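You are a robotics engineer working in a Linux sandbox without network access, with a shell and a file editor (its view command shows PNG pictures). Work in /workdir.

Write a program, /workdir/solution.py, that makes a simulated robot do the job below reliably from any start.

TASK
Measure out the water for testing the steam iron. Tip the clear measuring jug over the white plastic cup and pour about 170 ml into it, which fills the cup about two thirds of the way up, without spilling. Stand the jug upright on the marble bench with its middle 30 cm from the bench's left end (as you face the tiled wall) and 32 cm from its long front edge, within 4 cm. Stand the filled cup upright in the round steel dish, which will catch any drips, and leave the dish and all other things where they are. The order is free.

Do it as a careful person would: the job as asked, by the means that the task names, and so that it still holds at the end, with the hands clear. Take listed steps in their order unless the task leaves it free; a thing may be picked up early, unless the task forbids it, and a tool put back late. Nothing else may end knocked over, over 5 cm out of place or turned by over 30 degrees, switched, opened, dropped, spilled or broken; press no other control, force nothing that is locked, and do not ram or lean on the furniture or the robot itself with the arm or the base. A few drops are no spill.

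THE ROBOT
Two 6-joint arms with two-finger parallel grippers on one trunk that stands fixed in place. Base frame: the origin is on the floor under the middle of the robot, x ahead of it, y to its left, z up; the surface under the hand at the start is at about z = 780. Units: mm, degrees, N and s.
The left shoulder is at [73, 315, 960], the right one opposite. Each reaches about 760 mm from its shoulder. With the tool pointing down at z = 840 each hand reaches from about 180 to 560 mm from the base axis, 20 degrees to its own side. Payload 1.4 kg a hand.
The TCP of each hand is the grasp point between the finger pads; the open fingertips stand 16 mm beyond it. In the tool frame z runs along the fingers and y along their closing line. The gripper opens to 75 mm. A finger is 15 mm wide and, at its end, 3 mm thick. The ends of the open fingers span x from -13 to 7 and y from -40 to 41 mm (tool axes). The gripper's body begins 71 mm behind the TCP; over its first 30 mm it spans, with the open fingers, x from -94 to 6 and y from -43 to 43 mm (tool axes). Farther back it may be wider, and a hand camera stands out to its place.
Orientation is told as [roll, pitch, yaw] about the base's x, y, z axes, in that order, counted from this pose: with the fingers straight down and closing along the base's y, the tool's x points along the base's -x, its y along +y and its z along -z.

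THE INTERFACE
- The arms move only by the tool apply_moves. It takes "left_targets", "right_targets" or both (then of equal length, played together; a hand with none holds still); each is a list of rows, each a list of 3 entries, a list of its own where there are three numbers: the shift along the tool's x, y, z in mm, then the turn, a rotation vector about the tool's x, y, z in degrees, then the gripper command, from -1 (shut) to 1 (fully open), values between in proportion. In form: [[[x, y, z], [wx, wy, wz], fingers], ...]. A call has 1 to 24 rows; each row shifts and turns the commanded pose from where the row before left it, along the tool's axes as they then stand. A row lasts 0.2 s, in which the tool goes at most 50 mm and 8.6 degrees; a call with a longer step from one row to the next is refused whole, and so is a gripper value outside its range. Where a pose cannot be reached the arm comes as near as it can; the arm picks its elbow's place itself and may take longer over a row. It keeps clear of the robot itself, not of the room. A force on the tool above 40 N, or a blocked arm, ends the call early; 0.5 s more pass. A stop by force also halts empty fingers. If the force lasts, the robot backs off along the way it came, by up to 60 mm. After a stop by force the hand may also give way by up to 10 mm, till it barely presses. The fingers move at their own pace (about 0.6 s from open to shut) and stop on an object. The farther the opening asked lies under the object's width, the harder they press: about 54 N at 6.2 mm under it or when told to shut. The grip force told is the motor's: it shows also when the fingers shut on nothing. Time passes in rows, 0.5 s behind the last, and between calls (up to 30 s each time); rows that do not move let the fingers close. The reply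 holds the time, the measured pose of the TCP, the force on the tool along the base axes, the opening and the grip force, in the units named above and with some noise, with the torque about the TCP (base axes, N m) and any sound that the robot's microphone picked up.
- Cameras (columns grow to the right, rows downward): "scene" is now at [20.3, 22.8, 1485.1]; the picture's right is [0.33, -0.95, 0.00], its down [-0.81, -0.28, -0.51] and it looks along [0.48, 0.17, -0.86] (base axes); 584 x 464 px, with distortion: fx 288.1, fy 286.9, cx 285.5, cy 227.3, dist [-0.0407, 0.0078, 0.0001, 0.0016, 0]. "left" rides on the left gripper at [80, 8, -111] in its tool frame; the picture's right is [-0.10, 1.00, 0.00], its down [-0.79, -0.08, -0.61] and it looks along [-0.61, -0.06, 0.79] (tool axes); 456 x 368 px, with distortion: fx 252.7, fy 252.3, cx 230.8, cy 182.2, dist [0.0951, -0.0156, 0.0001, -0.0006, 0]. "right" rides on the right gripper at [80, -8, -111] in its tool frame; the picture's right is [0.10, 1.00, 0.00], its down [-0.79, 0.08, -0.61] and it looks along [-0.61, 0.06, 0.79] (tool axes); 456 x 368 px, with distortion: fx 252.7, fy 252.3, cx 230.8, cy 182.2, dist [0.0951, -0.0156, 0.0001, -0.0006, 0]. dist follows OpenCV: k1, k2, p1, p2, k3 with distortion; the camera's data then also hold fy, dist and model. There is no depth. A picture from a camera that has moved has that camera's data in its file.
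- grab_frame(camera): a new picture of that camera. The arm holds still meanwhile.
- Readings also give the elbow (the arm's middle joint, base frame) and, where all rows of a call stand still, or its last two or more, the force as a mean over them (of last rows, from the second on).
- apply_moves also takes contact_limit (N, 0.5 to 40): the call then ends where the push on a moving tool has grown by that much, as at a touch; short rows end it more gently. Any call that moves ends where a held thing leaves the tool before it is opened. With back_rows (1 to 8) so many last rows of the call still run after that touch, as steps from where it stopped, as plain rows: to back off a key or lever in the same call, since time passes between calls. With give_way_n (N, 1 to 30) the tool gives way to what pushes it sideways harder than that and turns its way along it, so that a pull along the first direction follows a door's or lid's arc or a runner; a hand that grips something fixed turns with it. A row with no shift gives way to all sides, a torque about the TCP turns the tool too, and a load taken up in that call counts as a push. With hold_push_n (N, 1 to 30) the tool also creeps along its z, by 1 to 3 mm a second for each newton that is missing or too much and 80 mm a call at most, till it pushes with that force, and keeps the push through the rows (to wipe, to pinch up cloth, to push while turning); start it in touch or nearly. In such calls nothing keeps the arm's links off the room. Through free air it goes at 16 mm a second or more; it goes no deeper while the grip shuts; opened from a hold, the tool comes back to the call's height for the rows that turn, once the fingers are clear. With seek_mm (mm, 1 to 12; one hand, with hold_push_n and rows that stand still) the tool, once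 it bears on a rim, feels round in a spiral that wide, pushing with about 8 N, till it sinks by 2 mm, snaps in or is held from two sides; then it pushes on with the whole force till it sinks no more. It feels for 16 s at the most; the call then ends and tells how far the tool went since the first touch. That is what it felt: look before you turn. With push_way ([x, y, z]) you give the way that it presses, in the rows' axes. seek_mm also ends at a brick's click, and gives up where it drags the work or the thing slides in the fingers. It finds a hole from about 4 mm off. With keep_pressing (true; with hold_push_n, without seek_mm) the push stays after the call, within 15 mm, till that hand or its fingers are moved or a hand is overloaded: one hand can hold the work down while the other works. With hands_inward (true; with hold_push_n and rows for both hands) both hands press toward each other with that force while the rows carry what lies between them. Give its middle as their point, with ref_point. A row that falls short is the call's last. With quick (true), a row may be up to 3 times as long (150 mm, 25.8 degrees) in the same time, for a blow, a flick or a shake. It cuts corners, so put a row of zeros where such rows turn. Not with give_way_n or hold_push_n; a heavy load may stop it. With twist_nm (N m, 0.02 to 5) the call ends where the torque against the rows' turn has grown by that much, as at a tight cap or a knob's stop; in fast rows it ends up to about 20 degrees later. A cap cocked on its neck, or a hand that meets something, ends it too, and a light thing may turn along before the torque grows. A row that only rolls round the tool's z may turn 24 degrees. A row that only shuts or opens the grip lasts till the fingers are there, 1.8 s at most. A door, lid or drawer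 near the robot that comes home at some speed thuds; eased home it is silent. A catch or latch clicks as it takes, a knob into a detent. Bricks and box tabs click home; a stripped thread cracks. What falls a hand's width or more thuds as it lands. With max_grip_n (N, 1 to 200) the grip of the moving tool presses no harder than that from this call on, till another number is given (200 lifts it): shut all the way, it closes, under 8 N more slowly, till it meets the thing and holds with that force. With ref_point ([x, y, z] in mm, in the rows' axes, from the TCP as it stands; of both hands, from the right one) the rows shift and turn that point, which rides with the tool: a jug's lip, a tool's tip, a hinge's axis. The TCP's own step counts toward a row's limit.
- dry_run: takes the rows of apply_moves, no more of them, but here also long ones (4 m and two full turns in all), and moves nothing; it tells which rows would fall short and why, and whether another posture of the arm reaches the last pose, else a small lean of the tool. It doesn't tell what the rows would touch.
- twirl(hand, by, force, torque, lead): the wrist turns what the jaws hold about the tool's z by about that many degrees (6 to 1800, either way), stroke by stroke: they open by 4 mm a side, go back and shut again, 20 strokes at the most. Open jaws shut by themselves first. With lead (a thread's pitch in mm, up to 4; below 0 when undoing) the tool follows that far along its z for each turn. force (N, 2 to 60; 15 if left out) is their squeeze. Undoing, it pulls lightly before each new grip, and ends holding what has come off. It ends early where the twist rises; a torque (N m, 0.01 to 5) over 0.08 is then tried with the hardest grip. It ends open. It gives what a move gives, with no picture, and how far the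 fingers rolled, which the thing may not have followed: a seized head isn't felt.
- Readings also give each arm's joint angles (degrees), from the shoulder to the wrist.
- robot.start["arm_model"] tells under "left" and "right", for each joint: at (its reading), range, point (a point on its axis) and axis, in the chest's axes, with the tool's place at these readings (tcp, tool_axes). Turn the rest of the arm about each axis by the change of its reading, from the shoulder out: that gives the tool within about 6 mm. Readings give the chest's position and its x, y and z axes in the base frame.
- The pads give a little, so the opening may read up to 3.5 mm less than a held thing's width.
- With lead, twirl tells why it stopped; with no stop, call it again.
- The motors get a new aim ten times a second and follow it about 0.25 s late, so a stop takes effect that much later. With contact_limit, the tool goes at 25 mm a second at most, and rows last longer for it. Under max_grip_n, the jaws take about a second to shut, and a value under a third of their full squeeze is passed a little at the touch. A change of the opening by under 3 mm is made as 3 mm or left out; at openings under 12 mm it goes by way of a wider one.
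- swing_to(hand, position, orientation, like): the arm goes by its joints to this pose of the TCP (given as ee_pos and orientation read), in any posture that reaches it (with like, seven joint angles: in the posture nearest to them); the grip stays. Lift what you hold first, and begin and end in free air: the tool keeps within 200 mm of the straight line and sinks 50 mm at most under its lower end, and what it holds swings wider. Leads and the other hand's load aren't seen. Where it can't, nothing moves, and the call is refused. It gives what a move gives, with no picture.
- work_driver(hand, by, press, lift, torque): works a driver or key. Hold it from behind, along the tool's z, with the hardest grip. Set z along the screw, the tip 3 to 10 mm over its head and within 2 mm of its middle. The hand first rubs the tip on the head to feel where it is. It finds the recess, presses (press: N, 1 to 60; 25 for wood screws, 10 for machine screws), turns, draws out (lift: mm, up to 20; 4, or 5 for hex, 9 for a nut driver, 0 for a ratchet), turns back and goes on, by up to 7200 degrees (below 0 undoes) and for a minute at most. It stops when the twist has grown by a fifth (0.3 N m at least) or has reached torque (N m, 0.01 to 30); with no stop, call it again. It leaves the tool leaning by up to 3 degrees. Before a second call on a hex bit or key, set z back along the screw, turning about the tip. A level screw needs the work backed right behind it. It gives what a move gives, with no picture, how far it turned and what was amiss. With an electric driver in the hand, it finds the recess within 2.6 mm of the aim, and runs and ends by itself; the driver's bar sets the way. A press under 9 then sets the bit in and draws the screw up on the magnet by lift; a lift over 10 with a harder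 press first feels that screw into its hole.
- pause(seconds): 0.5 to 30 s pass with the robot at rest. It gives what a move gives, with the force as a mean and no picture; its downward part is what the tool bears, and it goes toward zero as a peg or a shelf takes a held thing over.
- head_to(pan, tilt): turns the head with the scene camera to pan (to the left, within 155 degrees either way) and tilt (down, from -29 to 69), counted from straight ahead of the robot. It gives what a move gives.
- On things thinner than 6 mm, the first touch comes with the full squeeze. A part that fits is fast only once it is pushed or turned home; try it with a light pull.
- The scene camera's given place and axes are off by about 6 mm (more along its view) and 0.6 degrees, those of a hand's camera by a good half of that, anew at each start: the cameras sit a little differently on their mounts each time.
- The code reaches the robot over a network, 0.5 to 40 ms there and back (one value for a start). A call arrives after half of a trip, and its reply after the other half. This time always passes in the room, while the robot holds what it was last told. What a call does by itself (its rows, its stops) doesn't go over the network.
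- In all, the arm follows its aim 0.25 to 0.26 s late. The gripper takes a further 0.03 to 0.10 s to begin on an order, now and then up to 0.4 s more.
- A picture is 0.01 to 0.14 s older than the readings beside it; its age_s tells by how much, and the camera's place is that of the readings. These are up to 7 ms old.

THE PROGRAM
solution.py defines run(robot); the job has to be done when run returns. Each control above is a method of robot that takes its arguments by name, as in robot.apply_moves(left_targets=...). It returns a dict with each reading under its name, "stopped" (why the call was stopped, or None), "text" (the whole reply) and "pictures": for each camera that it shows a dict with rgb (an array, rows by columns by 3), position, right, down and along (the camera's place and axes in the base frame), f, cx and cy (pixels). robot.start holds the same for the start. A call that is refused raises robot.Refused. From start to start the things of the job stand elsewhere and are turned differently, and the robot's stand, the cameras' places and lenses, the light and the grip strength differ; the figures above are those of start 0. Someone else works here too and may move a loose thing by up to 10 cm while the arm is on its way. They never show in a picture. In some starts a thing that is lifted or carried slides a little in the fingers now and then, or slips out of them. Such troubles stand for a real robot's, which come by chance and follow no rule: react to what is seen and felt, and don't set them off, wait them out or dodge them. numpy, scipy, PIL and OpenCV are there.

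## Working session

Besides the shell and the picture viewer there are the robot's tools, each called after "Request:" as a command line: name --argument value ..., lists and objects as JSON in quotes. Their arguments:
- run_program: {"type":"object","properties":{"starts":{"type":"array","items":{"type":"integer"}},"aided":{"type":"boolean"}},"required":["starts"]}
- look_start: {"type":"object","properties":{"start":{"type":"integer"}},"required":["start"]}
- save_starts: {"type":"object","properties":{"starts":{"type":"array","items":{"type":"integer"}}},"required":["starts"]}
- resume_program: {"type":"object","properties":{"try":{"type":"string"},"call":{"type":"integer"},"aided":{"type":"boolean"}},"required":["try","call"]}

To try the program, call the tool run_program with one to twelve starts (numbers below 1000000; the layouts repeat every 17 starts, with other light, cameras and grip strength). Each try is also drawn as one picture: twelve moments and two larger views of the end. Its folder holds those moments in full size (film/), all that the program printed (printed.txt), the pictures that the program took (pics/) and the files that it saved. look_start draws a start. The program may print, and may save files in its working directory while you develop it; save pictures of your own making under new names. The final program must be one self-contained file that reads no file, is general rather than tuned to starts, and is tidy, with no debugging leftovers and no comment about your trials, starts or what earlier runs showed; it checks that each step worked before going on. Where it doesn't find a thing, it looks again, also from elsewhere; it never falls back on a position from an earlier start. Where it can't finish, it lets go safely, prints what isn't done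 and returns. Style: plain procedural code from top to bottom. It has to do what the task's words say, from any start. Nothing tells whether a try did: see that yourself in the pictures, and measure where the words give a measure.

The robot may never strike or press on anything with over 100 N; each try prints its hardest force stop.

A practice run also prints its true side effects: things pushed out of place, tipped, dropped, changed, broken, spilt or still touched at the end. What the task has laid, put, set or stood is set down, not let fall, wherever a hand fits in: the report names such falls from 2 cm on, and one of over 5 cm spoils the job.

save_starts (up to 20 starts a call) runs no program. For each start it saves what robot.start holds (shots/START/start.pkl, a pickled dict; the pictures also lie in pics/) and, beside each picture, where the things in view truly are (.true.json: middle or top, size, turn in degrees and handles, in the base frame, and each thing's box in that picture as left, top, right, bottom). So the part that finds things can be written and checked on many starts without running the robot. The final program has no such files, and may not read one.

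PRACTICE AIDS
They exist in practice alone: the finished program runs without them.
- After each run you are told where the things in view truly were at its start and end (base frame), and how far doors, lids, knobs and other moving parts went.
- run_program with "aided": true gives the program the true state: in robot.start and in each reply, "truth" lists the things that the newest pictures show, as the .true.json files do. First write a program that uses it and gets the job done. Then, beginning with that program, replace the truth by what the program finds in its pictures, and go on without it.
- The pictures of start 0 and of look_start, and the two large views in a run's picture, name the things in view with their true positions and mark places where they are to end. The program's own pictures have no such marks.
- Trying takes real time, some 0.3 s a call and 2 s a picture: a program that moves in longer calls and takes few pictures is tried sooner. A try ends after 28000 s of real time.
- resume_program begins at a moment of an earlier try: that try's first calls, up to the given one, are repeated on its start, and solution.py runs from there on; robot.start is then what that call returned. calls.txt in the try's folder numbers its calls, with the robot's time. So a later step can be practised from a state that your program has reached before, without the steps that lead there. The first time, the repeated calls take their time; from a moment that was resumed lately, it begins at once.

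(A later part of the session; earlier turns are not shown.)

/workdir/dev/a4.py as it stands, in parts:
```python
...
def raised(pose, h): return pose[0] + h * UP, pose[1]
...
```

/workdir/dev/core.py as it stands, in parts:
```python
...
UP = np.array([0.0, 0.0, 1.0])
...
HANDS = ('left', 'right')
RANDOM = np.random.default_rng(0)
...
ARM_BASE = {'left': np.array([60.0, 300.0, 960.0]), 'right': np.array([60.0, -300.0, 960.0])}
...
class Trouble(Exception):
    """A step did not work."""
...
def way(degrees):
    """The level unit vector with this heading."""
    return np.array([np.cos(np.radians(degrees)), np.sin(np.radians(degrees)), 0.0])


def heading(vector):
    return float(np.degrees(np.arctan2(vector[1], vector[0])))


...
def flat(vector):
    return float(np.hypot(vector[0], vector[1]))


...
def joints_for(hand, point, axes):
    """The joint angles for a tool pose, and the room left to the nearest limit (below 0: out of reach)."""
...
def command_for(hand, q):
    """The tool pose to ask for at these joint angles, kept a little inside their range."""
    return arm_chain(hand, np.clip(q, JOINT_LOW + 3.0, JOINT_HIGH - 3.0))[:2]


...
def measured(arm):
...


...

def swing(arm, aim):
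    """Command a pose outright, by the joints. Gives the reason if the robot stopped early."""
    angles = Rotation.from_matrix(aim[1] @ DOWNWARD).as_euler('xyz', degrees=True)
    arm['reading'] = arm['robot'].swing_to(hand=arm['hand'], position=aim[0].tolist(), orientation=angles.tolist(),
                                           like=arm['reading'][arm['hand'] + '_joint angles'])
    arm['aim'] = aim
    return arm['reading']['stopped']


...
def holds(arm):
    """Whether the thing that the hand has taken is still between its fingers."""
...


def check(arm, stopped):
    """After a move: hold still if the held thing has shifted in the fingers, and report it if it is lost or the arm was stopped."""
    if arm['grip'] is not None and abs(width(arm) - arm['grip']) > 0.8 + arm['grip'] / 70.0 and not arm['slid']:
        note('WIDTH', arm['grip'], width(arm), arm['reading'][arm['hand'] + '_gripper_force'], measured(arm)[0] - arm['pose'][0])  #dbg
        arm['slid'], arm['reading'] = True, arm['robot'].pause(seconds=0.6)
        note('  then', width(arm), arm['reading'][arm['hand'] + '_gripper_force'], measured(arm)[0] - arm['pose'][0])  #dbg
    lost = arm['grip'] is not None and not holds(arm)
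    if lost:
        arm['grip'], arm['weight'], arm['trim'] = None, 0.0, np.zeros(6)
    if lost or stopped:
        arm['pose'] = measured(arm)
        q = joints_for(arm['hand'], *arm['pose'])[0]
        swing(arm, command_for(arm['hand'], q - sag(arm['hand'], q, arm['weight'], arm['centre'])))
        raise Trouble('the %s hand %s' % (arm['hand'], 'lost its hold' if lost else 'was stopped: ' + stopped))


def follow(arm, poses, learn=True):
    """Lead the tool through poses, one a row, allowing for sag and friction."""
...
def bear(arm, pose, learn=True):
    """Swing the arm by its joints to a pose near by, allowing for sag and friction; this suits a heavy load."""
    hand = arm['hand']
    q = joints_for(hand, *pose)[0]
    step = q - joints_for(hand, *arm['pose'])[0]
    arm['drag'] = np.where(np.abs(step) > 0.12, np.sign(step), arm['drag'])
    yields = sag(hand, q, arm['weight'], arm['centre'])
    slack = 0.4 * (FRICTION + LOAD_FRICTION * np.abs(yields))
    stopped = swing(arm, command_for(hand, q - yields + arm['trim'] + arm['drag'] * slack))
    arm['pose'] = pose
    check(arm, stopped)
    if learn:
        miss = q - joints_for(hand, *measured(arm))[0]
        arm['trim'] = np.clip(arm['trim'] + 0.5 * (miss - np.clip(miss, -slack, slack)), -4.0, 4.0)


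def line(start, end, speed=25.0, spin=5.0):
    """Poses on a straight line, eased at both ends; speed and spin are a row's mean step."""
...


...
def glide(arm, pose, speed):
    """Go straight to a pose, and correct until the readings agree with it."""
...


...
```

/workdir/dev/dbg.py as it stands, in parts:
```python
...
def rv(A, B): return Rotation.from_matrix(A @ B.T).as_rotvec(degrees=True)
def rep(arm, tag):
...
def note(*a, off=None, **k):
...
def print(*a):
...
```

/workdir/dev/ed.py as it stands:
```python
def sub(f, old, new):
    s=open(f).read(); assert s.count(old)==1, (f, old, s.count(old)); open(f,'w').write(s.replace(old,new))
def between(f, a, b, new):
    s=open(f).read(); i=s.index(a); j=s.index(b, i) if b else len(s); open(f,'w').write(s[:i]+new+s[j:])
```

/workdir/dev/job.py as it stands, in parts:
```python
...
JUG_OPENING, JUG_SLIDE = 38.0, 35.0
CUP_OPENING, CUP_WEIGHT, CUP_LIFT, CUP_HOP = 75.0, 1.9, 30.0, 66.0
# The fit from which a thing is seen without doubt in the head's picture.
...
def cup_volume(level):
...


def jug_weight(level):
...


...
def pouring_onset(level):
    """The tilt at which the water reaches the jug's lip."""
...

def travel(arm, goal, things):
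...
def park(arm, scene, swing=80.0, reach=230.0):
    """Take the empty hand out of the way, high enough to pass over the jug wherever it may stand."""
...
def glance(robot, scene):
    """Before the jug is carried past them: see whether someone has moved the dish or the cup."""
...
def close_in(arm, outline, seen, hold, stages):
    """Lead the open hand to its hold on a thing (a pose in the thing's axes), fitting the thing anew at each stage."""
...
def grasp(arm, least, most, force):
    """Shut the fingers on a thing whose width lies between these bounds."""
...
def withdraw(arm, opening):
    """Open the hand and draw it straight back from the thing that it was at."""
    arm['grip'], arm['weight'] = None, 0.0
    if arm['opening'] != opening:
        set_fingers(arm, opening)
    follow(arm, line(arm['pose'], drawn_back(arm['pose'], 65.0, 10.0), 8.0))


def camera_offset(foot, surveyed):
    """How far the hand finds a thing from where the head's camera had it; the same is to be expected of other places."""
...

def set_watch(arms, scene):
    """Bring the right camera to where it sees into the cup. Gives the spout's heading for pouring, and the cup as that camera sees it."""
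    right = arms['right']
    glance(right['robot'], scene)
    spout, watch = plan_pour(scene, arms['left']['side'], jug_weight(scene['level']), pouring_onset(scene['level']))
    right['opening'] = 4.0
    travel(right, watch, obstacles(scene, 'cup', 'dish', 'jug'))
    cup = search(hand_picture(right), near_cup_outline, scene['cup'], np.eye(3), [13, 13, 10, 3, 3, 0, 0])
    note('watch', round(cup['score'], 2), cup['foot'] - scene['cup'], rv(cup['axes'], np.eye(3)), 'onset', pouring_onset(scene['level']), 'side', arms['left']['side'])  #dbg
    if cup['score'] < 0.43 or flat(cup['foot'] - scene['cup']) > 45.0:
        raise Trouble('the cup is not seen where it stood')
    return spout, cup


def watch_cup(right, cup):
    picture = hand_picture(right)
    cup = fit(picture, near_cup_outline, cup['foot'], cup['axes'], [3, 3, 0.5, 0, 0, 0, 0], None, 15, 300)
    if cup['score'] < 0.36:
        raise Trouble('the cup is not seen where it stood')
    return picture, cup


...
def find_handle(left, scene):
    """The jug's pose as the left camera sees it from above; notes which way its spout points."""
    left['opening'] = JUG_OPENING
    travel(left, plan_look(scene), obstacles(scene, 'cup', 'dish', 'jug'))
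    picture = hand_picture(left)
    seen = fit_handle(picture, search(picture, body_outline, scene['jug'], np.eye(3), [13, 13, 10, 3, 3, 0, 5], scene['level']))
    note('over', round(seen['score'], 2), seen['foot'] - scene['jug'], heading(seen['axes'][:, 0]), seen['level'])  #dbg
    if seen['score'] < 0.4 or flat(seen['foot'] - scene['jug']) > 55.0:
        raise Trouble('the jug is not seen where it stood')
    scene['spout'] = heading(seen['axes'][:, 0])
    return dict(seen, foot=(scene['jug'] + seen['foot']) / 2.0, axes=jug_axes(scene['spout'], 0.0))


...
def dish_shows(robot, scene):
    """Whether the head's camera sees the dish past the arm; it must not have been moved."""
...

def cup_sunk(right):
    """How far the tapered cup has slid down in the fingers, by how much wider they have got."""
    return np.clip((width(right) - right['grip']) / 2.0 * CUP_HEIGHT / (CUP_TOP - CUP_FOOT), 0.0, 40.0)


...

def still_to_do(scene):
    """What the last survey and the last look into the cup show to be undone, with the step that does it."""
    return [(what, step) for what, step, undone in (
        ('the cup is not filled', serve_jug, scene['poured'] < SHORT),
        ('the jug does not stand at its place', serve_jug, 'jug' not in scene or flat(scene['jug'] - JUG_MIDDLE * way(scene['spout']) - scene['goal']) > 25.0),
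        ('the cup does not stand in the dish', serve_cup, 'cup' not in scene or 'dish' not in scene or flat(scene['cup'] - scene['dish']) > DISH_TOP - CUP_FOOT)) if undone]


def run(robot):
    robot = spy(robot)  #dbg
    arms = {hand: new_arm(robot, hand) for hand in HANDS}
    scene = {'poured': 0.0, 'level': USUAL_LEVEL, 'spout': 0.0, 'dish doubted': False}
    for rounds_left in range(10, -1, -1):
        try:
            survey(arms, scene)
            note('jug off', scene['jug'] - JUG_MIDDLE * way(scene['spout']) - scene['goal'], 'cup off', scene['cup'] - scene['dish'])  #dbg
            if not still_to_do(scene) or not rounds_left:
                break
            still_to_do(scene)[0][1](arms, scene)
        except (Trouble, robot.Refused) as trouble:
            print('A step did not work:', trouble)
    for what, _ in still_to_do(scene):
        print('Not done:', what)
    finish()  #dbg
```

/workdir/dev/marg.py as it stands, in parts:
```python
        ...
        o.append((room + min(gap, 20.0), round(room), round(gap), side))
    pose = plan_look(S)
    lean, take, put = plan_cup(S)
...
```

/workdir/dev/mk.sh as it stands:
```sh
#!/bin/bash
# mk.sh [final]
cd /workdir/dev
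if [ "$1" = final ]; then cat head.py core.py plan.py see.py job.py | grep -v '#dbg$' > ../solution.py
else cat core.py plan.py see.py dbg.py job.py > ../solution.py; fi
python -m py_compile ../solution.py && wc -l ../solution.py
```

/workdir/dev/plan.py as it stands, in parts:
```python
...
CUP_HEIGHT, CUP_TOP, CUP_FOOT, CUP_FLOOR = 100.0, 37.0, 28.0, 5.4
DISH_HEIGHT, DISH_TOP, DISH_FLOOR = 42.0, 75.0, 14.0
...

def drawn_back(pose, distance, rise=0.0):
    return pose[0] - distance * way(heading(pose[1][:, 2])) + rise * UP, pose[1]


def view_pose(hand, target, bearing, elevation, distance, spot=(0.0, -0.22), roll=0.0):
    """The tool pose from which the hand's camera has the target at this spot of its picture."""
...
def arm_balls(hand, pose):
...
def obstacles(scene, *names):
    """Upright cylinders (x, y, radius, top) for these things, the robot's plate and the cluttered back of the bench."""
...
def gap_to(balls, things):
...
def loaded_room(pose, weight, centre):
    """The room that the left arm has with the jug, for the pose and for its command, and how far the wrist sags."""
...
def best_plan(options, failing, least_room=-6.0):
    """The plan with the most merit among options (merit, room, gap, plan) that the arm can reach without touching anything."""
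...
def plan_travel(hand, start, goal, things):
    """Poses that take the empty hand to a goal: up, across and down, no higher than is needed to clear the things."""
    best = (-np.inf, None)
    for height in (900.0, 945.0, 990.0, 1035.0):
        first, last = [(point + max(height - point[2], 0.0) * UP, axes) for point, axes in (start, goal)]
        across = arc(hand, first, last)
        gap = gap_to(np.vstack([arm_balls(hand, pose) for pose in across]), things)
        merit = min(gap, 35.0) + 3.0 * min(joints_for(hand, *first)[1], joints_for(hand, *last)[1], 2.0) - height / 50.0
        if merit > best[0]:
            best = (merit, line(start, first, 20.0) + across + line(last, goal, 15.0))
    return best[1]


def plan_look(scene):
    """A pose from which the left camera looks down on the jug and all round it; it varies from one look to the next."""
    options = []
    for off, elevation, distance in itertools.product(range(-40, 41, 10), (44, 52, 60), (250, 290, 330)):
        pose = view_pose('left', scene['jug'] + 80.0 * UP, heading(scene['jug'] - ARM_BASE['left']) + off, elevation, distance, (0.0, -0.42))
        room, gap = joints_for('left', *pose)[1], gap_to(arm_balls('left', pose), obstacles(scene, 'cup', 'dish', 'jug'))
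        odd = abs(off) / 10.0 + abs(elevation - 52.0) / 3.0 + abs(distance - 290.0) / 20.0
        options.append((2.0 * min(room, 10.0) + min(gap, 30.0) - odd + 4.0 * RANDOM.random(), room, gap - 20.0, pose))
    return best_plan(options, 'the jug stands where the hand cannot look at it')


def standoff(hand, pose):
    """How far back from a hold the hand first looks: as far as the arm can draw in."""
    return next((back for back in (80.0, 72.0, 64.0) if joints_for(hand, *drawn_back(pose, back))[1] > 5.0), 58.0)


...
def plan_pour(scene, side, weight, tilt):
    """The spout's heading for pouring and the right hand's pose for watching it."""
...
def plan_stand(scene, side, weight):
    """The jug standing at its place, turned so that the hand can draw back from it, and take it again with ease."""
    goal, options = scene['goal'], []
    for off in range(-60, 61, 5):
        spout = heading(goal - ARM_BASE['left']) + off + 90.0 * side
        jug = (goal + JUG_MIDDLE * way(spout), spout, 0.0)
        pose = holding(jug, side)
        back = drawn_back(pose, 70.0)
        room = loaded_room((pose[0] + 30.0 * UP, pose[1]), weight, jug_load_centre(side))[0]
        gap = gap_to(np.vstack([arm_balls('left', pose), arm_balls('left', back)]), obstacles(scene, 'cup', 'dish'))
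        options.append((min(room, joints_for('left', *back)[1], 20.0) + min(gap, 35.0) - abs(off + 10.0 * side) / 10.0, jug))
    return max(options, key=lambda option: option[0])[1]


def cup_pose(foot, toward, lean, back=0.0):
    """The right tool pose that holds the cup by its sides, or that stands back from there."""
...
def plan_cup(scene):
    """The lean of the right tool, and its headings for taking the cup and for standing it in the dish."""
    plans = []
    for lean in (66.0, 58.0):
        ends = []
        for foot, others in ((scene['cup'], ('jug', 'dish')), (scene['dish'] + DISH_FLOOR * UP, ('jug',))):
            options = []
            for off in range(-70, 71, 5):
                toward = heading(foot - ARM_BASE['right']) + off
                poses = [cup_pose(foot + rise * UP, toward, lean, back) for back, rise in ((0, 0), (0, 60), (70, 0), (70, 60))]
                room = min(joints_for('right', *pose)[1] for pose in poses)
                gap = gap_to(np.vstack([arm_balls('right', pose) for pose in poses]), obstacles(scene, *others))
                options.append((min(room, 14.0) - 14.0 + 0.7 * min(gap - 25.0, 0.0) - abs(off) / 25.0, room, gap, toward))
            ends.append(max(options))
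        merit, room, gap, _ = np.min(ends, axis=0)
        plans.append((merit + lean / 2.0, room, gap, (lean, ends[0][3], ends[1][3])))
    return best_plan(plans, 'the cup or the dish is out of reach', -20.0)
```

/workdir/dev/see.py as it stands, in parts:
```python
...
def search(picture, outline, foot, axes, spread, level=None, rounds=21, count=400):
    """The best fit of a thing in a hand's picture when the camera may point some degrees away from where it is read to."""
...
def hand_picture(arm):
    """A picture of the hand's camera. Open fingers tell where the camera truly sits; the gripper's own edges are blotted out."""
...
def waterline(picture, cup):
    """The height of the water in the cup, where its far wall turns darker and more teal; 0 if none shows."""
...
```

```bash
cd /workdir/dev; python - <<'E'
from ed import *
sub('core.py', "def swing(arm, aim):", "def swing_to(arm, aim):")
sub('core.py', "        swing(arm, command_for(arm['hand']", "        swing_to(arm, command_for(arm['hand']")
sub('core.py', "stopped = swing(arm, command_for(hand", "stopped = swing_to(arm, command_for(hand")
sub('plan.py', '''def drawn_back(pose, distance, rise=0.0):
    return pose[0] - distance * way(heading(pose[1][:, 2])) + rise * UP, pose[1]
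''', '''def raised(pose, rise):
    return pose[0] + rise * UP, pose[1]


def drawn_back(pose, distance):
    return pose[0] - distance * way(heading(pose[1][:, 2])), pose[1]
''')
sub('job.py', "drawn_back(arm['pose'], 65.0, 10.0)", "raised(drawn_back(arm['pose'], 65.0), 10.0)")
sub('plan.py', "loaded_room((pose[0] + 30.0 * UP, pose[1]), weight", "loaded_room(raised(pose, 30.0), weight")
sub('plan.py', "first, last = [(point + max(height - point[2], 0.0) * UP, axes) for point, axes in (start, goal)]", "first, last = [raised(pose, max(height - pose[0][2], 0.0)) for pose in (start, goal)]")
between('plan.py', 'def plan_look(scene):', 'def standoff', '''def plan_look(hand, target, scene):
    """A pose from which a hand's camera looks down on a point and all round it; it varies from one look to the next."""
    options = []
    for off, elevation, distance in itertools.product(range(-40, 41, 10), (44, 52, 60), (250, 290, 330)):
        pose = view_pose(hand, target, heading(target - ARM_BASE[hand]) + off, elevation, distance, (0.0, -0.42))
        room, gap = joints_for(hand, *pose)[1], gap_to(arm_balls(hand, pose), obstacles(scene, 'cup', 'dish', 'jug'))
        odd = abs(off) / 10.0 + abs(elevation - 52.0) / 3.0 + abs(distance - 290.0) / 20.0
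        options.append((2.0 * min(room, 10.0) + min(gap, 30.0) - odd + 4.0 * RANDOM.random(), room, gap - 20.0, pose))
    return best_plan(options, 'the %s hand finds no place to look from' % hand)


''')
sub('job.py', "travel(left, plan_look(scene), obstacles", "travel(left, plan_look('left', scene['jug'] + 80.0 * UP, scene), obstacles")
sub('plan.py', "for back, rise in ((0, 0), (0, 60), (70, 0), (70, 60))]", "for back, rise in ((0, 0), (0, 80), (70, 0), (70, 60))]")
open('plan.py', 'a').write('''

def beside_dish(start, end, scene):
    """The last pose on the right tool's straight way over the bench at which the cup and the hand are still clear of the dish."""
    clear = start
    for pose in line(start, end, 8.0):
        if flat(pose[0] - end[0]) < DISH_TOP + CUP_TOP + 30.0 or gap_to(arm_balls('right', pose), obstacles(scene, 'dish')) < 15.0:
            break
        clear = pose
    return clear
''')
sub('job.py', "75.0, 1.9, 30.0, 66.0", "75.0, 1.9, 30.0, 94.0")
between('job.py', 'def cup_sunk(right):', 'def still_to_do', '''def move_cup(right, pose, speed):
    follow(right, line(right['pose'], pose, speed))
    rep(right, 'cup moved')  #dbg
    if right['slid']:
        raise Trouble('the cup has slid in the fingers')


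def cross_rim(right, scene, beside, inside):
    """From beside the dish to over its middle, so high that the cup clears the rim even if it slides down to its own."""
    seen = dish_shows(right['robot'], scene)
    move_cup(right, raised(beside, CUP_HOP), 11.0)
    glide(right, raised(inside, CUP_HOP - DISH_FLOOR), 18.0)
    if flat(measured(right)[0] - inside[0]) > 22.0:
        raise Trouble('the dish is out of reach')
    if not (dish_shows(right['robot'], scene) or seen or scene['dish doubted']):
        scene['dish doubted'] = True
        raise Trouble('the dish is not seen under the cup')


def lower_cup(right, pose):
    """Bring the cup over the place at which the tool would hold it in this pose, and set it down there; having slid, it lands early."""
    height = right['pose'][0][2] - pose[0][2]
    glide(right, raised(pose, height), 18.0)
    while height > -3.0 and not (right['slid'] and measured(right)[0][2] > right['pose'][0][2] + 8.0):
        height = max(min(height - 12.0, 42.0), -3.0) if right['slid'] or height > 50.0 else -3.0
        follow(right, line(right['pose'], raised(pose, height), 8.0 if height > 40.0 else 6.0), False)
        rep(right, 'cup down %.0f' % height)  #dbg
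    right['weight'] = 0.0
    follow(right, [right['pose']], False)


def serve_cup(arms, scene):
    """Take the filled cup by its sides, carry it low over the bench to the dish, and stand it in there."""
    right = arms['right']
    park(arms['left'], scene)
    lean, take, put = plan_cup(scene)
    right['opening'] = CUP_OPENING
    back = standoff('right', cup_pose(scene['cup'], take, lean))
    travel(right, cup_pose(scene['cup'], take, lean, back), obstacles(scene, 'cup', 'dish', 'jug'))
    try:
        close_in(right, cup_outline, {'foot': scene['cup'], 'axes': np.eye(3), 'level': None}, cup_pose(np.zeros(3), take, lean),
                 ((back, [13, 13, 10, 3, 3, 0, 0], 0.42), (45.0, [4, 4, 4, 1.5, 1.5, 0, 0], 0.38), (24.0, [2.5, 2.5, 2.5, 1, 1, 0, 0], 0.3)))
        grasp(right, 60.0, 73.0, 12.0)
        right['weight'], down = CUP_WEIGHT, right['pose']
        inside = cup_pose(scene['dish'] + DISH_FLOOR * UP + camera_offset(down[0], cup_pose(scene['cup'], take, lean)[0]), put, lean)
        try:
            move_cup(right, raised(down, CUP_LIFT), 7.0)
            dish_shows(right['robot'], scene)
            down = beside_dish(down, raised(inside, -DISH_FLOOR), scene)
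            move_cup(right, raised(down, CUP_LIFT), 18.0)
            cross_rim(right, scene, down, inside)
            down, scene['cup'] = inside, scene['dish'] + DISH_FLOOR * UP
        finally:
            scene['cup fell'] = not holds(right)
            if holds(right):
                lower_cup(right, down)
    finally:
        withdraw(right, CUP_OPENING)


def check_cup(arms, scene):
    """Look how much water is left in a cup that has slipped out of the fingers."""
    right = arms['right']
    right['opening'] = 4.0
    travel(right, plan_look('right', scene['cup'] + CUP_HEIGHT * UP, scene), obstacles(scene, 'cup', 'dish', 'jug'))
    picture, cup = find_cup(right, scene)
    scene['poured'], scene['cup fell'] = cup_volume(waterline(picture, cup)), False
    note('LEFT IN CUP', scene['poured'])  #dbg


''')
between('job.py', 'def set_watch(arms, scene):', 'def watch_cup', '''def find_cup(right, scene):
    """A picture of the right camera, which looks down into the cup, and the cup's pose in it."""
    picture = hand_picture(right)
    cup = search(picture, near_cup_outline, scene['cup'], np.eye(3), [13, 13, 10, 3, 3, 0, 0])
    note('watch', round(cup['score'], 2), cup['foot'] - scene['cup'], rv(cup['axes'], np.eye(3)), 'onset', pouring_onset(scene['level']))  #dbg
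    if cup['score'] < 0.43 or flat(cup['foot'] - scene['cup']) > 45.0:
        raise Trouble('the cup is not seen where it stood')
    return picture, cup


def set_watch(arms, scene):
    """Bring the right camera to where it sees into the cup. Gives the spout's heading for pouring, and the cup as that camera sees it."""
    right = arms['right']
    glance(right['robot'], scene)
    spout, watch = plan_pour(scene, arms['left']['side'], jug_weight(scene['level']), pouring_onset(scene['level']))
    right['opening'] = 4.0
    travel(right, watch, obstacles(scene, 'cup', 'dish', 'jug'))
    return spout, find_cup(right, scene)[1]


''')
sub('job.py', "        ('the cup is not filled', serve_jug", "        ('the cup may have lost water', check_cup, scene['cup fell']),\n        ('the cup is not filled', serve_jug")
sub('job.py', "'dish doubted': False}", "'dish doubted': False, 'cup fell': False}")
E
./mk.sh; sed -i "s/pose = plan_look(S)/pose = plan_look('left', S['jug'] + 80*UP, S)/; s/(0, 60), (70, 0)/(0, 80), (70, 0)/" marg.py; cat >> marg.py <<'E'
    st_=cup_pose(S['cup'],take,lean); en=cup_pose(S['dish'],put,lean); b=beside_dish(st_,en,S2)
    pl=plan_look('right', S['cup']+100*UP, S2)
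    print('     low leg %.0f high leg %.0f'%(flat(b[0]-st_[0]), flat(b[0]-en[0])), 'room on way', round(min(joints_for('right',*raised(p,h))[1] for p in line(st_,en,20) for h in (0,94))), 'gap to jug', round(min(gap_to(np.vstack([arm_balls('right',p), [[*(p[0]),40]]]),obstacles(S2,'jug')) for p in line(st_,en,20))), 'look', round(joints_for('right',*pl)[1]))
E
python marg.py
```

```text
1287 ../solution.py
0 jug [523. 387.] cup [418.  80.] dish [ 484. -141.] goal [650. 250.] side (18, 195, 1) look 23 73 cup 66.0 [(33, 82), (17, 86)]
     low leg 85 high leg 144 room on way 33 gap to jug 121 look 32
1 jug [577. 218.] cup [414.  42.] dish [ 514. -225.] goal [700. 200.] side (34, 70, 1) look 14 73 cup 66.0 [(26, 70), (19, 100)]
     low leg 130 high leg 153 room on way 33 gap to jug 112 look 15
2 jug [474. 185.] cup [566. -99.] dish [ 762. -167.] goal [637. 212.] side (8, 58, -1) look 26 73 cup 66.0 [(38, 116), (8, 199)]
     low leg 57 high leg 150 room on way 8 gap to jug 197 look 27
3 jug [473. 347.] cup [479.  64.] dish [ 439. -106.] goal [600. 250.] side (17, 93, 1) look 27 73 cup 66.0 [(43, 29), (14, 85)]
     low leg 32 high leg 143 room on way 29 gap to jug 93 look 23
4 jug [538. 309.] cup [526.  62.] dish [ 412. -232.] goal [600. 250.] side (43, 49, 1) look 23 73 cup 66.0 [(44, 81), (18, 103)]
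     low leg 100 high leg 216 room on way 22 gap to jug 68 look 11
5 jug [533. 302.] cup [482.  39.] dish [ 393. -173.] goal [600. 200.] side (32, 72, 1) look 29 41 cup 66.0 [(38, 35), (18, 106)]
     low leg 26 high leg 205 room on way 22 gap to jug 69 look 21
6 jug [465. 245.] cup [ 383. -127.] dish [ 412. -332.] goal [600. 100.] side (29, 187, -1) look 27 73 cup 66.0 [(18, 30), (17, 87)]
     low leg 57 high leg 148 room on way 19 gap to jug 98 look 23
7 jug [512. 212.] cup [469.   2.] dish [ 442. -240.] goal [600. 200.] side (42, 19, 1) look 25 73 cup 66.0 [(30, 73), (17, 99)]
     low leg 93 high leg 151 room on way 25 gap to jug 107 look 14
8 jug [529. 241.] cup [451. -69.] dish [ 444. -238.] goal [700. 100.] side (19, 96, -1) look 24 73 cup 66.0 [(17, 34), (18, 101)]
     low leg 22 high leg 147 room on way 25 gap to jug 115 look 20
9 jug [580.  68.] cup [ 578. -133.] dish [ 744. -231.] goal [637. 212.] side (28, 170, -1) look 23 65 cup 66.0 [(38, 101), (21, 213)]
     low leg 46 high leg 146 room on way 21 gap to jug 210 look 25
10 jug [454. 284.] cup [415.  98.] dish [ 364. -211.] goal [550. 250.] side (8, 10, 1) look 28 73 cup 66.0 [(36, 83), (18, 87)]
     low leg 99 high leg 214 room on way 16 gap to jug 70 look 31
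11 jug [434. 165.] cup [415. -47.] dish [ 509. -297.] goal [650. 150.] side (20, 111, 1) look 28 73 cup 66.0 [(14, 66), (16, 93)]
     low leg 120 high leg 144 room on way 26 gap to jug 107 look 22
12 jug [521. 390.] cup [427.  83.] dish [ 434. -165.] goal [650. 250.] side (19, 97, -1) look 24 73 cup 66.0 [(35, 72), (15, 93)]
     low leg 101 high leg 147 room on way 25 gap to jug 118 look 30
13 jug [135. 578.] cup [277. 202.] dish [456. 149.] goal [247. 601.] side (20, 22, -1) look 23 73 cup 66.0 [(38, 26), (48, 125)]
     low leg 38 high leg 147 room on way 47 gap to jug 54 look 26
14 jug [522. 245.] cup [430.  71.] dish [ 406. -160.] goal [650. 250.] side (23, 208, -1) look 23 73 cup 66.0 [(34, 51), (15, 96)]
     low leg 50 high leg 182 room on way 22 gap to jug 109 look 30
15 jug [434. 256.] cup [473. -24.] dish [ 430. -216.] goal [600. 250.] side (-1, 45, -1) look 28 73 cup 66.0 [(27, 35), (16, 97)]
     low leg 38 high leg 159 room on way 24 gap to jug 116 look 11
16 jug [612. 237.] cup [582.  80.] dish [ 465. -233.] goal [650. 250.] side (20, 76, 1) look 26 63 cup 66.0 [(43, 73), (14, 87)]Traceback (most recent call last):
  File "/workdir/dev/marg.py", line 20, in <module>
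    pl=plan_look('right', S['cup']+100*UP, S2)
  File "<string>", line 146, in plan_look
  File "<string>", line 121, in best_plan
Trouble: the right hand finds no place to look from
```

```bash
cd /workdir/dev; python - <<'E'
from ed import *
between('job.py', 'def check_cup(arms, scene):', 'def still_to_do', '''def check_cup(arms, scene):
    """Look how much water is left in a cup that has slipped out of the fingers."""
    park(arms['left'], scene)
    arm = arms[min(HANDS, key=lambda hand: flat(scene['cup'] - ARM_BASE[hand]))]
    arm['opening'] = 4.0
    travel(arm, plan_look(arm['hand'], scene['cup'] + CUP_HEIGHT * UP, scene), obstacles(scene, 'cup', 'dish', 'jug'))
    picture, cup = find_cup(arm, scene)
    scene['poured'], scene['cup fell'] = cup_volume(waterline(picture, cup)), False
    note('LEFT IN CUP', scene['poured'])  #dbg


''')
sub('job.py', '''def find_cup(right, scene):
    """A picture of the right camera, which looks down into the cup, and the cup's pose in it."""
    picture = hand_picture(right)''', '''def find_cup(arm, scene):
    """A picture of a hand's camera that looks down into the cup, and the cup's pose in it."""
    picture = hand_picture(arm)''')
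E
./mk.sh; python - <<'E'
s=open('marg.py').read()
s=s.replace("pl=plan_look('right', S['cup']+100*UP, S2)","hh=min(HANDS, key=lambda hand: flat(S['cup'] - ARM_BASE[hand])); pl=plan_look(hh, S['cup']+100*UP, S2)").replace("round(joints_for('right',*pl)[1]))","hh, round(joints_for(hh,*pl)[1]))")
open('marg.py','w').write(s)
E
python marg.py | grep -o "look [lr].*" | xargs; grep -n "" ../runs/059_start44/calls.txt | sed -n '160,176p' | cut -c1-150
```

```text
1288 ../solution.py
look left 22 look left 21 look right 27 look left 18 look left 27 look left 16 look right 23 look left 12 look right 20 look right 25 look left 23 look right 22 look left 22 look left 14 look left 22 look right 11 look left 16
160:160 224.4 s grab_frame
161:161 227.0 s apply_moves
162:162 229.1 s apply_moves
163:163 232.5 s apply_moves
164:164 233.6 s pause
165:165 234.7 s apply_moves
166:166 234.8 s grab_frame
167:167 239.5 s apply_moves
168:168 241.2 s apply_moves
169:169 243.9 s apply_moves
170:170 249.5 s apply_moves
171:171 252.6 s apply_moves
172:172 253.7 s head_to
173:173 253.7 s grab_frame
174:174 260.0 s apply_moves
175:175 263.5 s apply_moves
176:176 264.7 s apply_moves
```

```bash
cd /workdir/dev; cat core.py plan.py see.py dbg.py job.py | sed "s/scene = {'poured': 0.0, 'level': USUAL_LEVEL, 'spout': 0.0, 'dish doubted': False, 'cup fell': False}/scene = {'poured': 160.0, 'level': 64.0, 'spout': 56.0, 'dish doubted': False, 'cup fell': True}/" > ../solution.py; grep -c "'cup fell': True" ../solution.py
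```

```text
1
```

Request:
resume_program --try "059_start44" --call 172 --aided true

```text
start 44: the program ran to its end; ended at 473 s after 175 calls; force stops 0; side effects: spilled 41 ml or g; something was spilt; picture: runs/060_start44/film.png
truly, at the start (base frame, mm): measuring jug middle [453.0, 272.0, 852.0], turned -94.0 degrees; plastic cup middle [415.0, 98.0, 830.0], turned 126.0 degrees; marble bench top top [660.0, 160.0, 780.0], turned -90.0 degrees; screw dish top [364.0, -211.0, 794.0], turned 2.0 degrees; steel parts dish middle [364.0, -211.0, 801.0], turned 2.0 degrees; iron heel cover middle [792.0, -393.0, 813.0], turned -112.0 degrees; iron soleplate middle [763.0, -485.0, 815.0], turned 147.0 degrees; bit case lid middle [829.0, -250.0, 819.0], turned to -0.0 degrees (shut 0.0, open 165.0); screwdriver bit case middle [826.0, -242.0, 810.0], turned -63.0 degrees
truly, at the end (base frame, mm): measuring jug middle [555.0, 252.0, 852.0], turned -101.0 degrees; plastic cup middle [352.0, -216.0, 844.0], turned 155.0 degrees; marble bench top top [660.0, 160.0, 780.0], turned -90.0 degrees; steel parts dish middle [364.0, -212.0, 801.0], turned 2.0 degrees
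truly, parts that move: bit case lid turns from 0 (shut) to 165 (open) degrees: -0 at the start, -0 to -0 on the way, -0 at the end; large fibre router front antenna turns from 4 (shut) to 95 (open) degrees: 4.4 at the start, 4.4 to 4.4 on the way, 4.4 at the end
```

```bash
cd /workdir/dev; grep -v "^scan" ../runs/060_start44/dbg.txt | cut -c1-200
```

```text
jug off [ 7.2 10.2  0. ] cup off [ 55.9 271.9   0. ]
[0.58 0.57 0.58 0.58] watch 0.58 [ 5.6 -6.6 -6.2] [1.7 0.1 0. ] onset 54.12
wl 0.76 LEFT IN CUP 124.06
jug off [ 7.3 10.6  0. ] cup off [ 56.5 271.9   0. ]
[0.54 0.55 0.55 0.54] over 0.59 [  2.  -13.9   0.7] 59.89 62.59
[0.54 0.54 0.30 0.54] [0.54 0.54 0.30 0.54] close 80.00 0.54 [ 8.3 -7.2  4.3] [-1.5  2.6 -2.4] 61.85
close 42.00 0.55 [-2.1 -1.2  2.3] [-0.5 -0.9 -1. ] 62.70
303.9 l grasp [509.7 194.8 851. ] e [ 2.4 -0.3  2.7] [ 0.6 -1.1 -0.3] trim [ 0.5  0.5 -0.4 -0.5  1.1 -0. ] w 9.80
[0.61 0.61 0.20 0.61] watch 0.61 [ 8.6 14.  27.8] [ 4.6 -1.5 -0.7] onset 54.50
321.9 l lifted [505.4 198.7 881.7] e [-1.9  3.6 -8.6] [0.2 1.7 0.8] trim [-0.  -0.3 -0.3 -1.3  0.2 -0. ] w 9.50
-2 -3 -5 -4 1 -1 -0 0 1 -1 1 -1 0 0 L145 b[-12, -35, 20] gap38 room24
[0.45 0.44 0.44 0.44] [0.45 0.44 0.44 0.44]    jug 0.45 cup 0.67 lip [-47.9   5.4  69. ] rot [ 2.3 -4.2  3.6] 
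   jug 0.44 cup 0.64 lip [-42.9   4.4  67.6] rot [ 0.   0.4 -0.7] 
   jug 0.46 cup 0.64 lip [-23.6   9.3  48.6] rot [1.1 0.5 0.4] 
   jug 0.46 cup 0.63 lip [-4.7  2.2 47.5] rot [ 1.1 -0.5  1.7] 
   jug 0.49 cup 0.60 lip [-1.4  1.6 44.8] rot [ 0.4 -0.8  0.1] 
wl 0.80 wl 0.78 t 342.3 tilt 48.5 meas 48.2 vol 120 rate 1    jug 0.49 cup 0.58 lip [-0.4  2.5 42.3] rot [ 1.  -0.7  1.4] 
wl 0.79 t 343.4 tilt 48.9 meas 48.2 vol 120 rate 1    jug 0.47 cup 0.59 lip [-0.5 -1.8 39.7] rot [ 0.2  0.1 -0.5] 
wl 0.77 t 344.5 tilt 49.2 meas 49.0 vol 120 rate 1    jug 0.47 cup 0.59 lip [-3.6  0.7 39.2] rot [ 1.7 -1.6  0.9] 
wl 0.78 t 345.5 tilt 49.6 meas 49.0 vol 120 rate 1    jug 0.46 cup 0.58 lip [-3.5  1.1 38. ] rot [ 0.9 -1.3  0.7] 
wl 0.81 t 346.6 tilt 49.9 meas 49.9 vol 120 rate 1    jug 0.48 cup 0.59 lip [-3.6 -1.  37. ] rot [ 0.9 -1.5  0.2] 
wl 0.78 t 347.7 tilt 50.3 meas 49.9 vol 120 rate 1    jug 0.47 cup 0.57 lip [-2.1 -1.9 36.6] rot [-0.8 -0.3 -0.3] 
wl 0.78 t 348.7 tilt 50.6 meas 50.2 vol 120 rate 1    jug 0.47 cup 0.59 lip [-0.6 -2.4 38.9] rot [-0.3 -1.5 -0.7] 
wl 0.78 t 349.7 tilt 51.0 meas 50.8 vol 120 rate 1    jug 0.50 cup 0.58 lip [-0.1 -2.7 37.5] rot [-1.4 -0.8 -1.2] 
wl 0.80 t 350.7 tilt 51.3 meas 51.5 vol 120 rate 1    jug 0.52 cup 0.59 lip [-1.2 -2.5 37.4] rot [-1.1 -1.  -1. ] 
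wl 0.78 t 351.6 tilt 51.7 meas 51.5 vol 120 rate 1    jug 0.51 cup 0.57 lip [-1.4 -2.3 37.5] rot [-1.3 -1.1 -1.1] 
wl 0.79 t 352.6 tilt 52.0 meas 51.8 vol 120 rate 1    jug 0.49 cup 0.58 lip [-1.3 -4.3 37.4] rot [ 0.  -1.3 -1.9] 
wl 0.80 t 353.8 tilt 52.4 meas 52.2 vol 120 rate 1    jug 0.48 cup 0.56 lip [-0.6  1.9 35.8] rot [ 2.2 -0.8  0.9] 
wl 0.80 t 354.9 tilt 52.7 meas 52.6 vol 120 rate 1    jug 0.48 cup 0.57 lip [-1.8 -2.9 36.2] rot [ 0.1 -0.9 -1.4] 
wl 0.81 t 356.1 tilt 53.1 meas 52.9 vol 120 rate 1    jug 0.52 cup 0.55 lip [-2.   1.6 37.5] rot [ 0.8 -1.6  0.5] 
wl 0.81 t 357.2 tilt 53.4 meas 53.0 vol 120 rate 1    jug 0.50 cup 0.55 lip [-1.6 -2.3 35.8] rot [ 0.8 -1.1 -1. ] 
wl 0.78 t 358.3 tilt 53.8 meas 53.7 vol 120 rate 1    jug 0.51 cup 0.56 lip [-5.1 -1.1 32.9] rot [-1.  -1.6 -1.9] 
wl 0.81 t 359.4 tilt 54.1 meas 53.7 vol 120 rate 1    jug 0.51 cup 0.56 lip [-1.2  4.2 35.1] rot [ 1.8 -1.6  1.1] 
wl 0.76 t 360.5 tilt 54.5 meas 54.8 vol 124 rate 2    jug 0.48 cup 0.55 lip [-5.7  1.9 29.2] rot [ 1.  -0.5  0.5] 
wl 0.79 t 361.7 tilt 54.8 meas 55.0 vol 129 rate 4    jug 0.49 cup 0.53 lip [-7.3  0.6 25.3] rot [-0.5  0.1 -0.5] 
wl 0.79 t 362.9 tilt 55.2 meas 55.8 vol 135 rate 5    jug 0.50 cup 0.53 lip [-6.4  1.4 25.2] rot [-0.6 -0.6 -0.6] 
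wl 0.74 t 363.9 tilt 55.5 meas 55.5 vol 144 rate 7    jug 0.49 cup 0.52 lip [-1.3  1.5 32.2] rot [ 0.8 -2.2  0.1] 
wl 0.76 t 365.1 tilt 55.9 meas 55.7 vol 147 rate 6    jug 0.54 cup 0.52 lip [-0.7 -1.5 33. ] rot [-0.8 -1.2 -0.6] 
wl 0.78 t 366.1 tilt 56.2 meas 56.1 vol 154 rate 4    jug 0.51 cup 0.53 lip [-1.   0.9 32.2] rot [-0.  -1.6 -0.2] 
wl 0.76 t 367.3 tilt 56.6 meas 56.1 vol 162 rate 7 sleep 0.86 wl 0.84 
POURED vol 165 cup 0.65 hold [ 0.5 17.8  2.3] offset [  2.5 -13.8  -3.7]
-3 -5 -3 -3 -4 -4 -3 -1 -1 -1 -3 4 3 1 2 L145 b[-12, 0, 0] gap41 room28
398.3 l touched [529.4 172.1 852.1] e [ 2.  -0.5  3.8] [-0.6 -0.4 -0.1] trim [ 0.  -0.2 -0.4 -1.6  0.1  0.3] w 9.50
399.8 l lowered [530.7 174.3 852.1] e [3.3 1.7 3.8] [ 0.6 -0.9  0.4] trim [ 0. -0. -0. -0.  0.  0.] w 9.50
TRUE [[554.0, 251.0, 853.0], -101.0, 1] slid False
jug off [6.5 3.7 0. ] cup off [ 56.5 271.9   0. ]
[0.63 0.63 0.63 0.63] [0.63 0.63 0.63 0.63] close 80.00 0.63 [-21.5   5.4 -15.5] [ 5.5 -2.8 -3.8] None
close 45.00 0.64 [-1.2  1.8  1.6] [-0.3  2.   0. ] None
close 24.00 0.65 [ 1.8 -2.9  1.1] [-0.3 -0.4  0. ] None
440.4 r grasp [409.8  60.6 856.6] e [-0.1 -0.9 -2.3] [-0.3  0.3  0.1] trim [-0.4  0.1 -0.2  0.2  0.2  0.2] w 68.90
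442.4 r cup moved [409.   59.3 882.8] e [-0.9 -2.2 -6.1] [-0.8  0.7  0.1] trim [-0.3 -0.2 -0.2 -0.3  0.   0.2] w 68.90
444.6 r cup moved [393.6 -11.4 886.3] e [-1.1  1.2 -2.6] [ 0.1  0.2 -0.1] trim [-0.5 -0.6 -0.3  0.1  0.2 -0. ] w 68.90
447.1 r cup moved [392.8 -14.  954.1] e [-1.9 -1.4  1.2] [-0.1  0.1  0.2] trim [-0.4 -0.1 -0.5 -0.3  0.1  0.1] w 68.90
455.0 r cup down 42 [ 353.6 -211.7  915.7] e [-0.4 -0.8  0.8] [-0.1 -0.3 -0.1] trim [-0.3 -0.1 -0.3 -0.2  0.1  0.1] w 68.90
457.5 r cup down -3 [ 356.6 -212.1  873.2] e [ 2.6 -1.2  3.3] [-0.  -0.6 -0.2] trim [-0.3 -0.1 -0.3 -0.2  0.1  0.1] w 68.90
jug off [5.9 3.3 0. ] cup off [-12.7  -4.5  14. ]
```

```bash
cd /workdir/dev; ./mk.sh
```

```text
1288 ../solution.py
```

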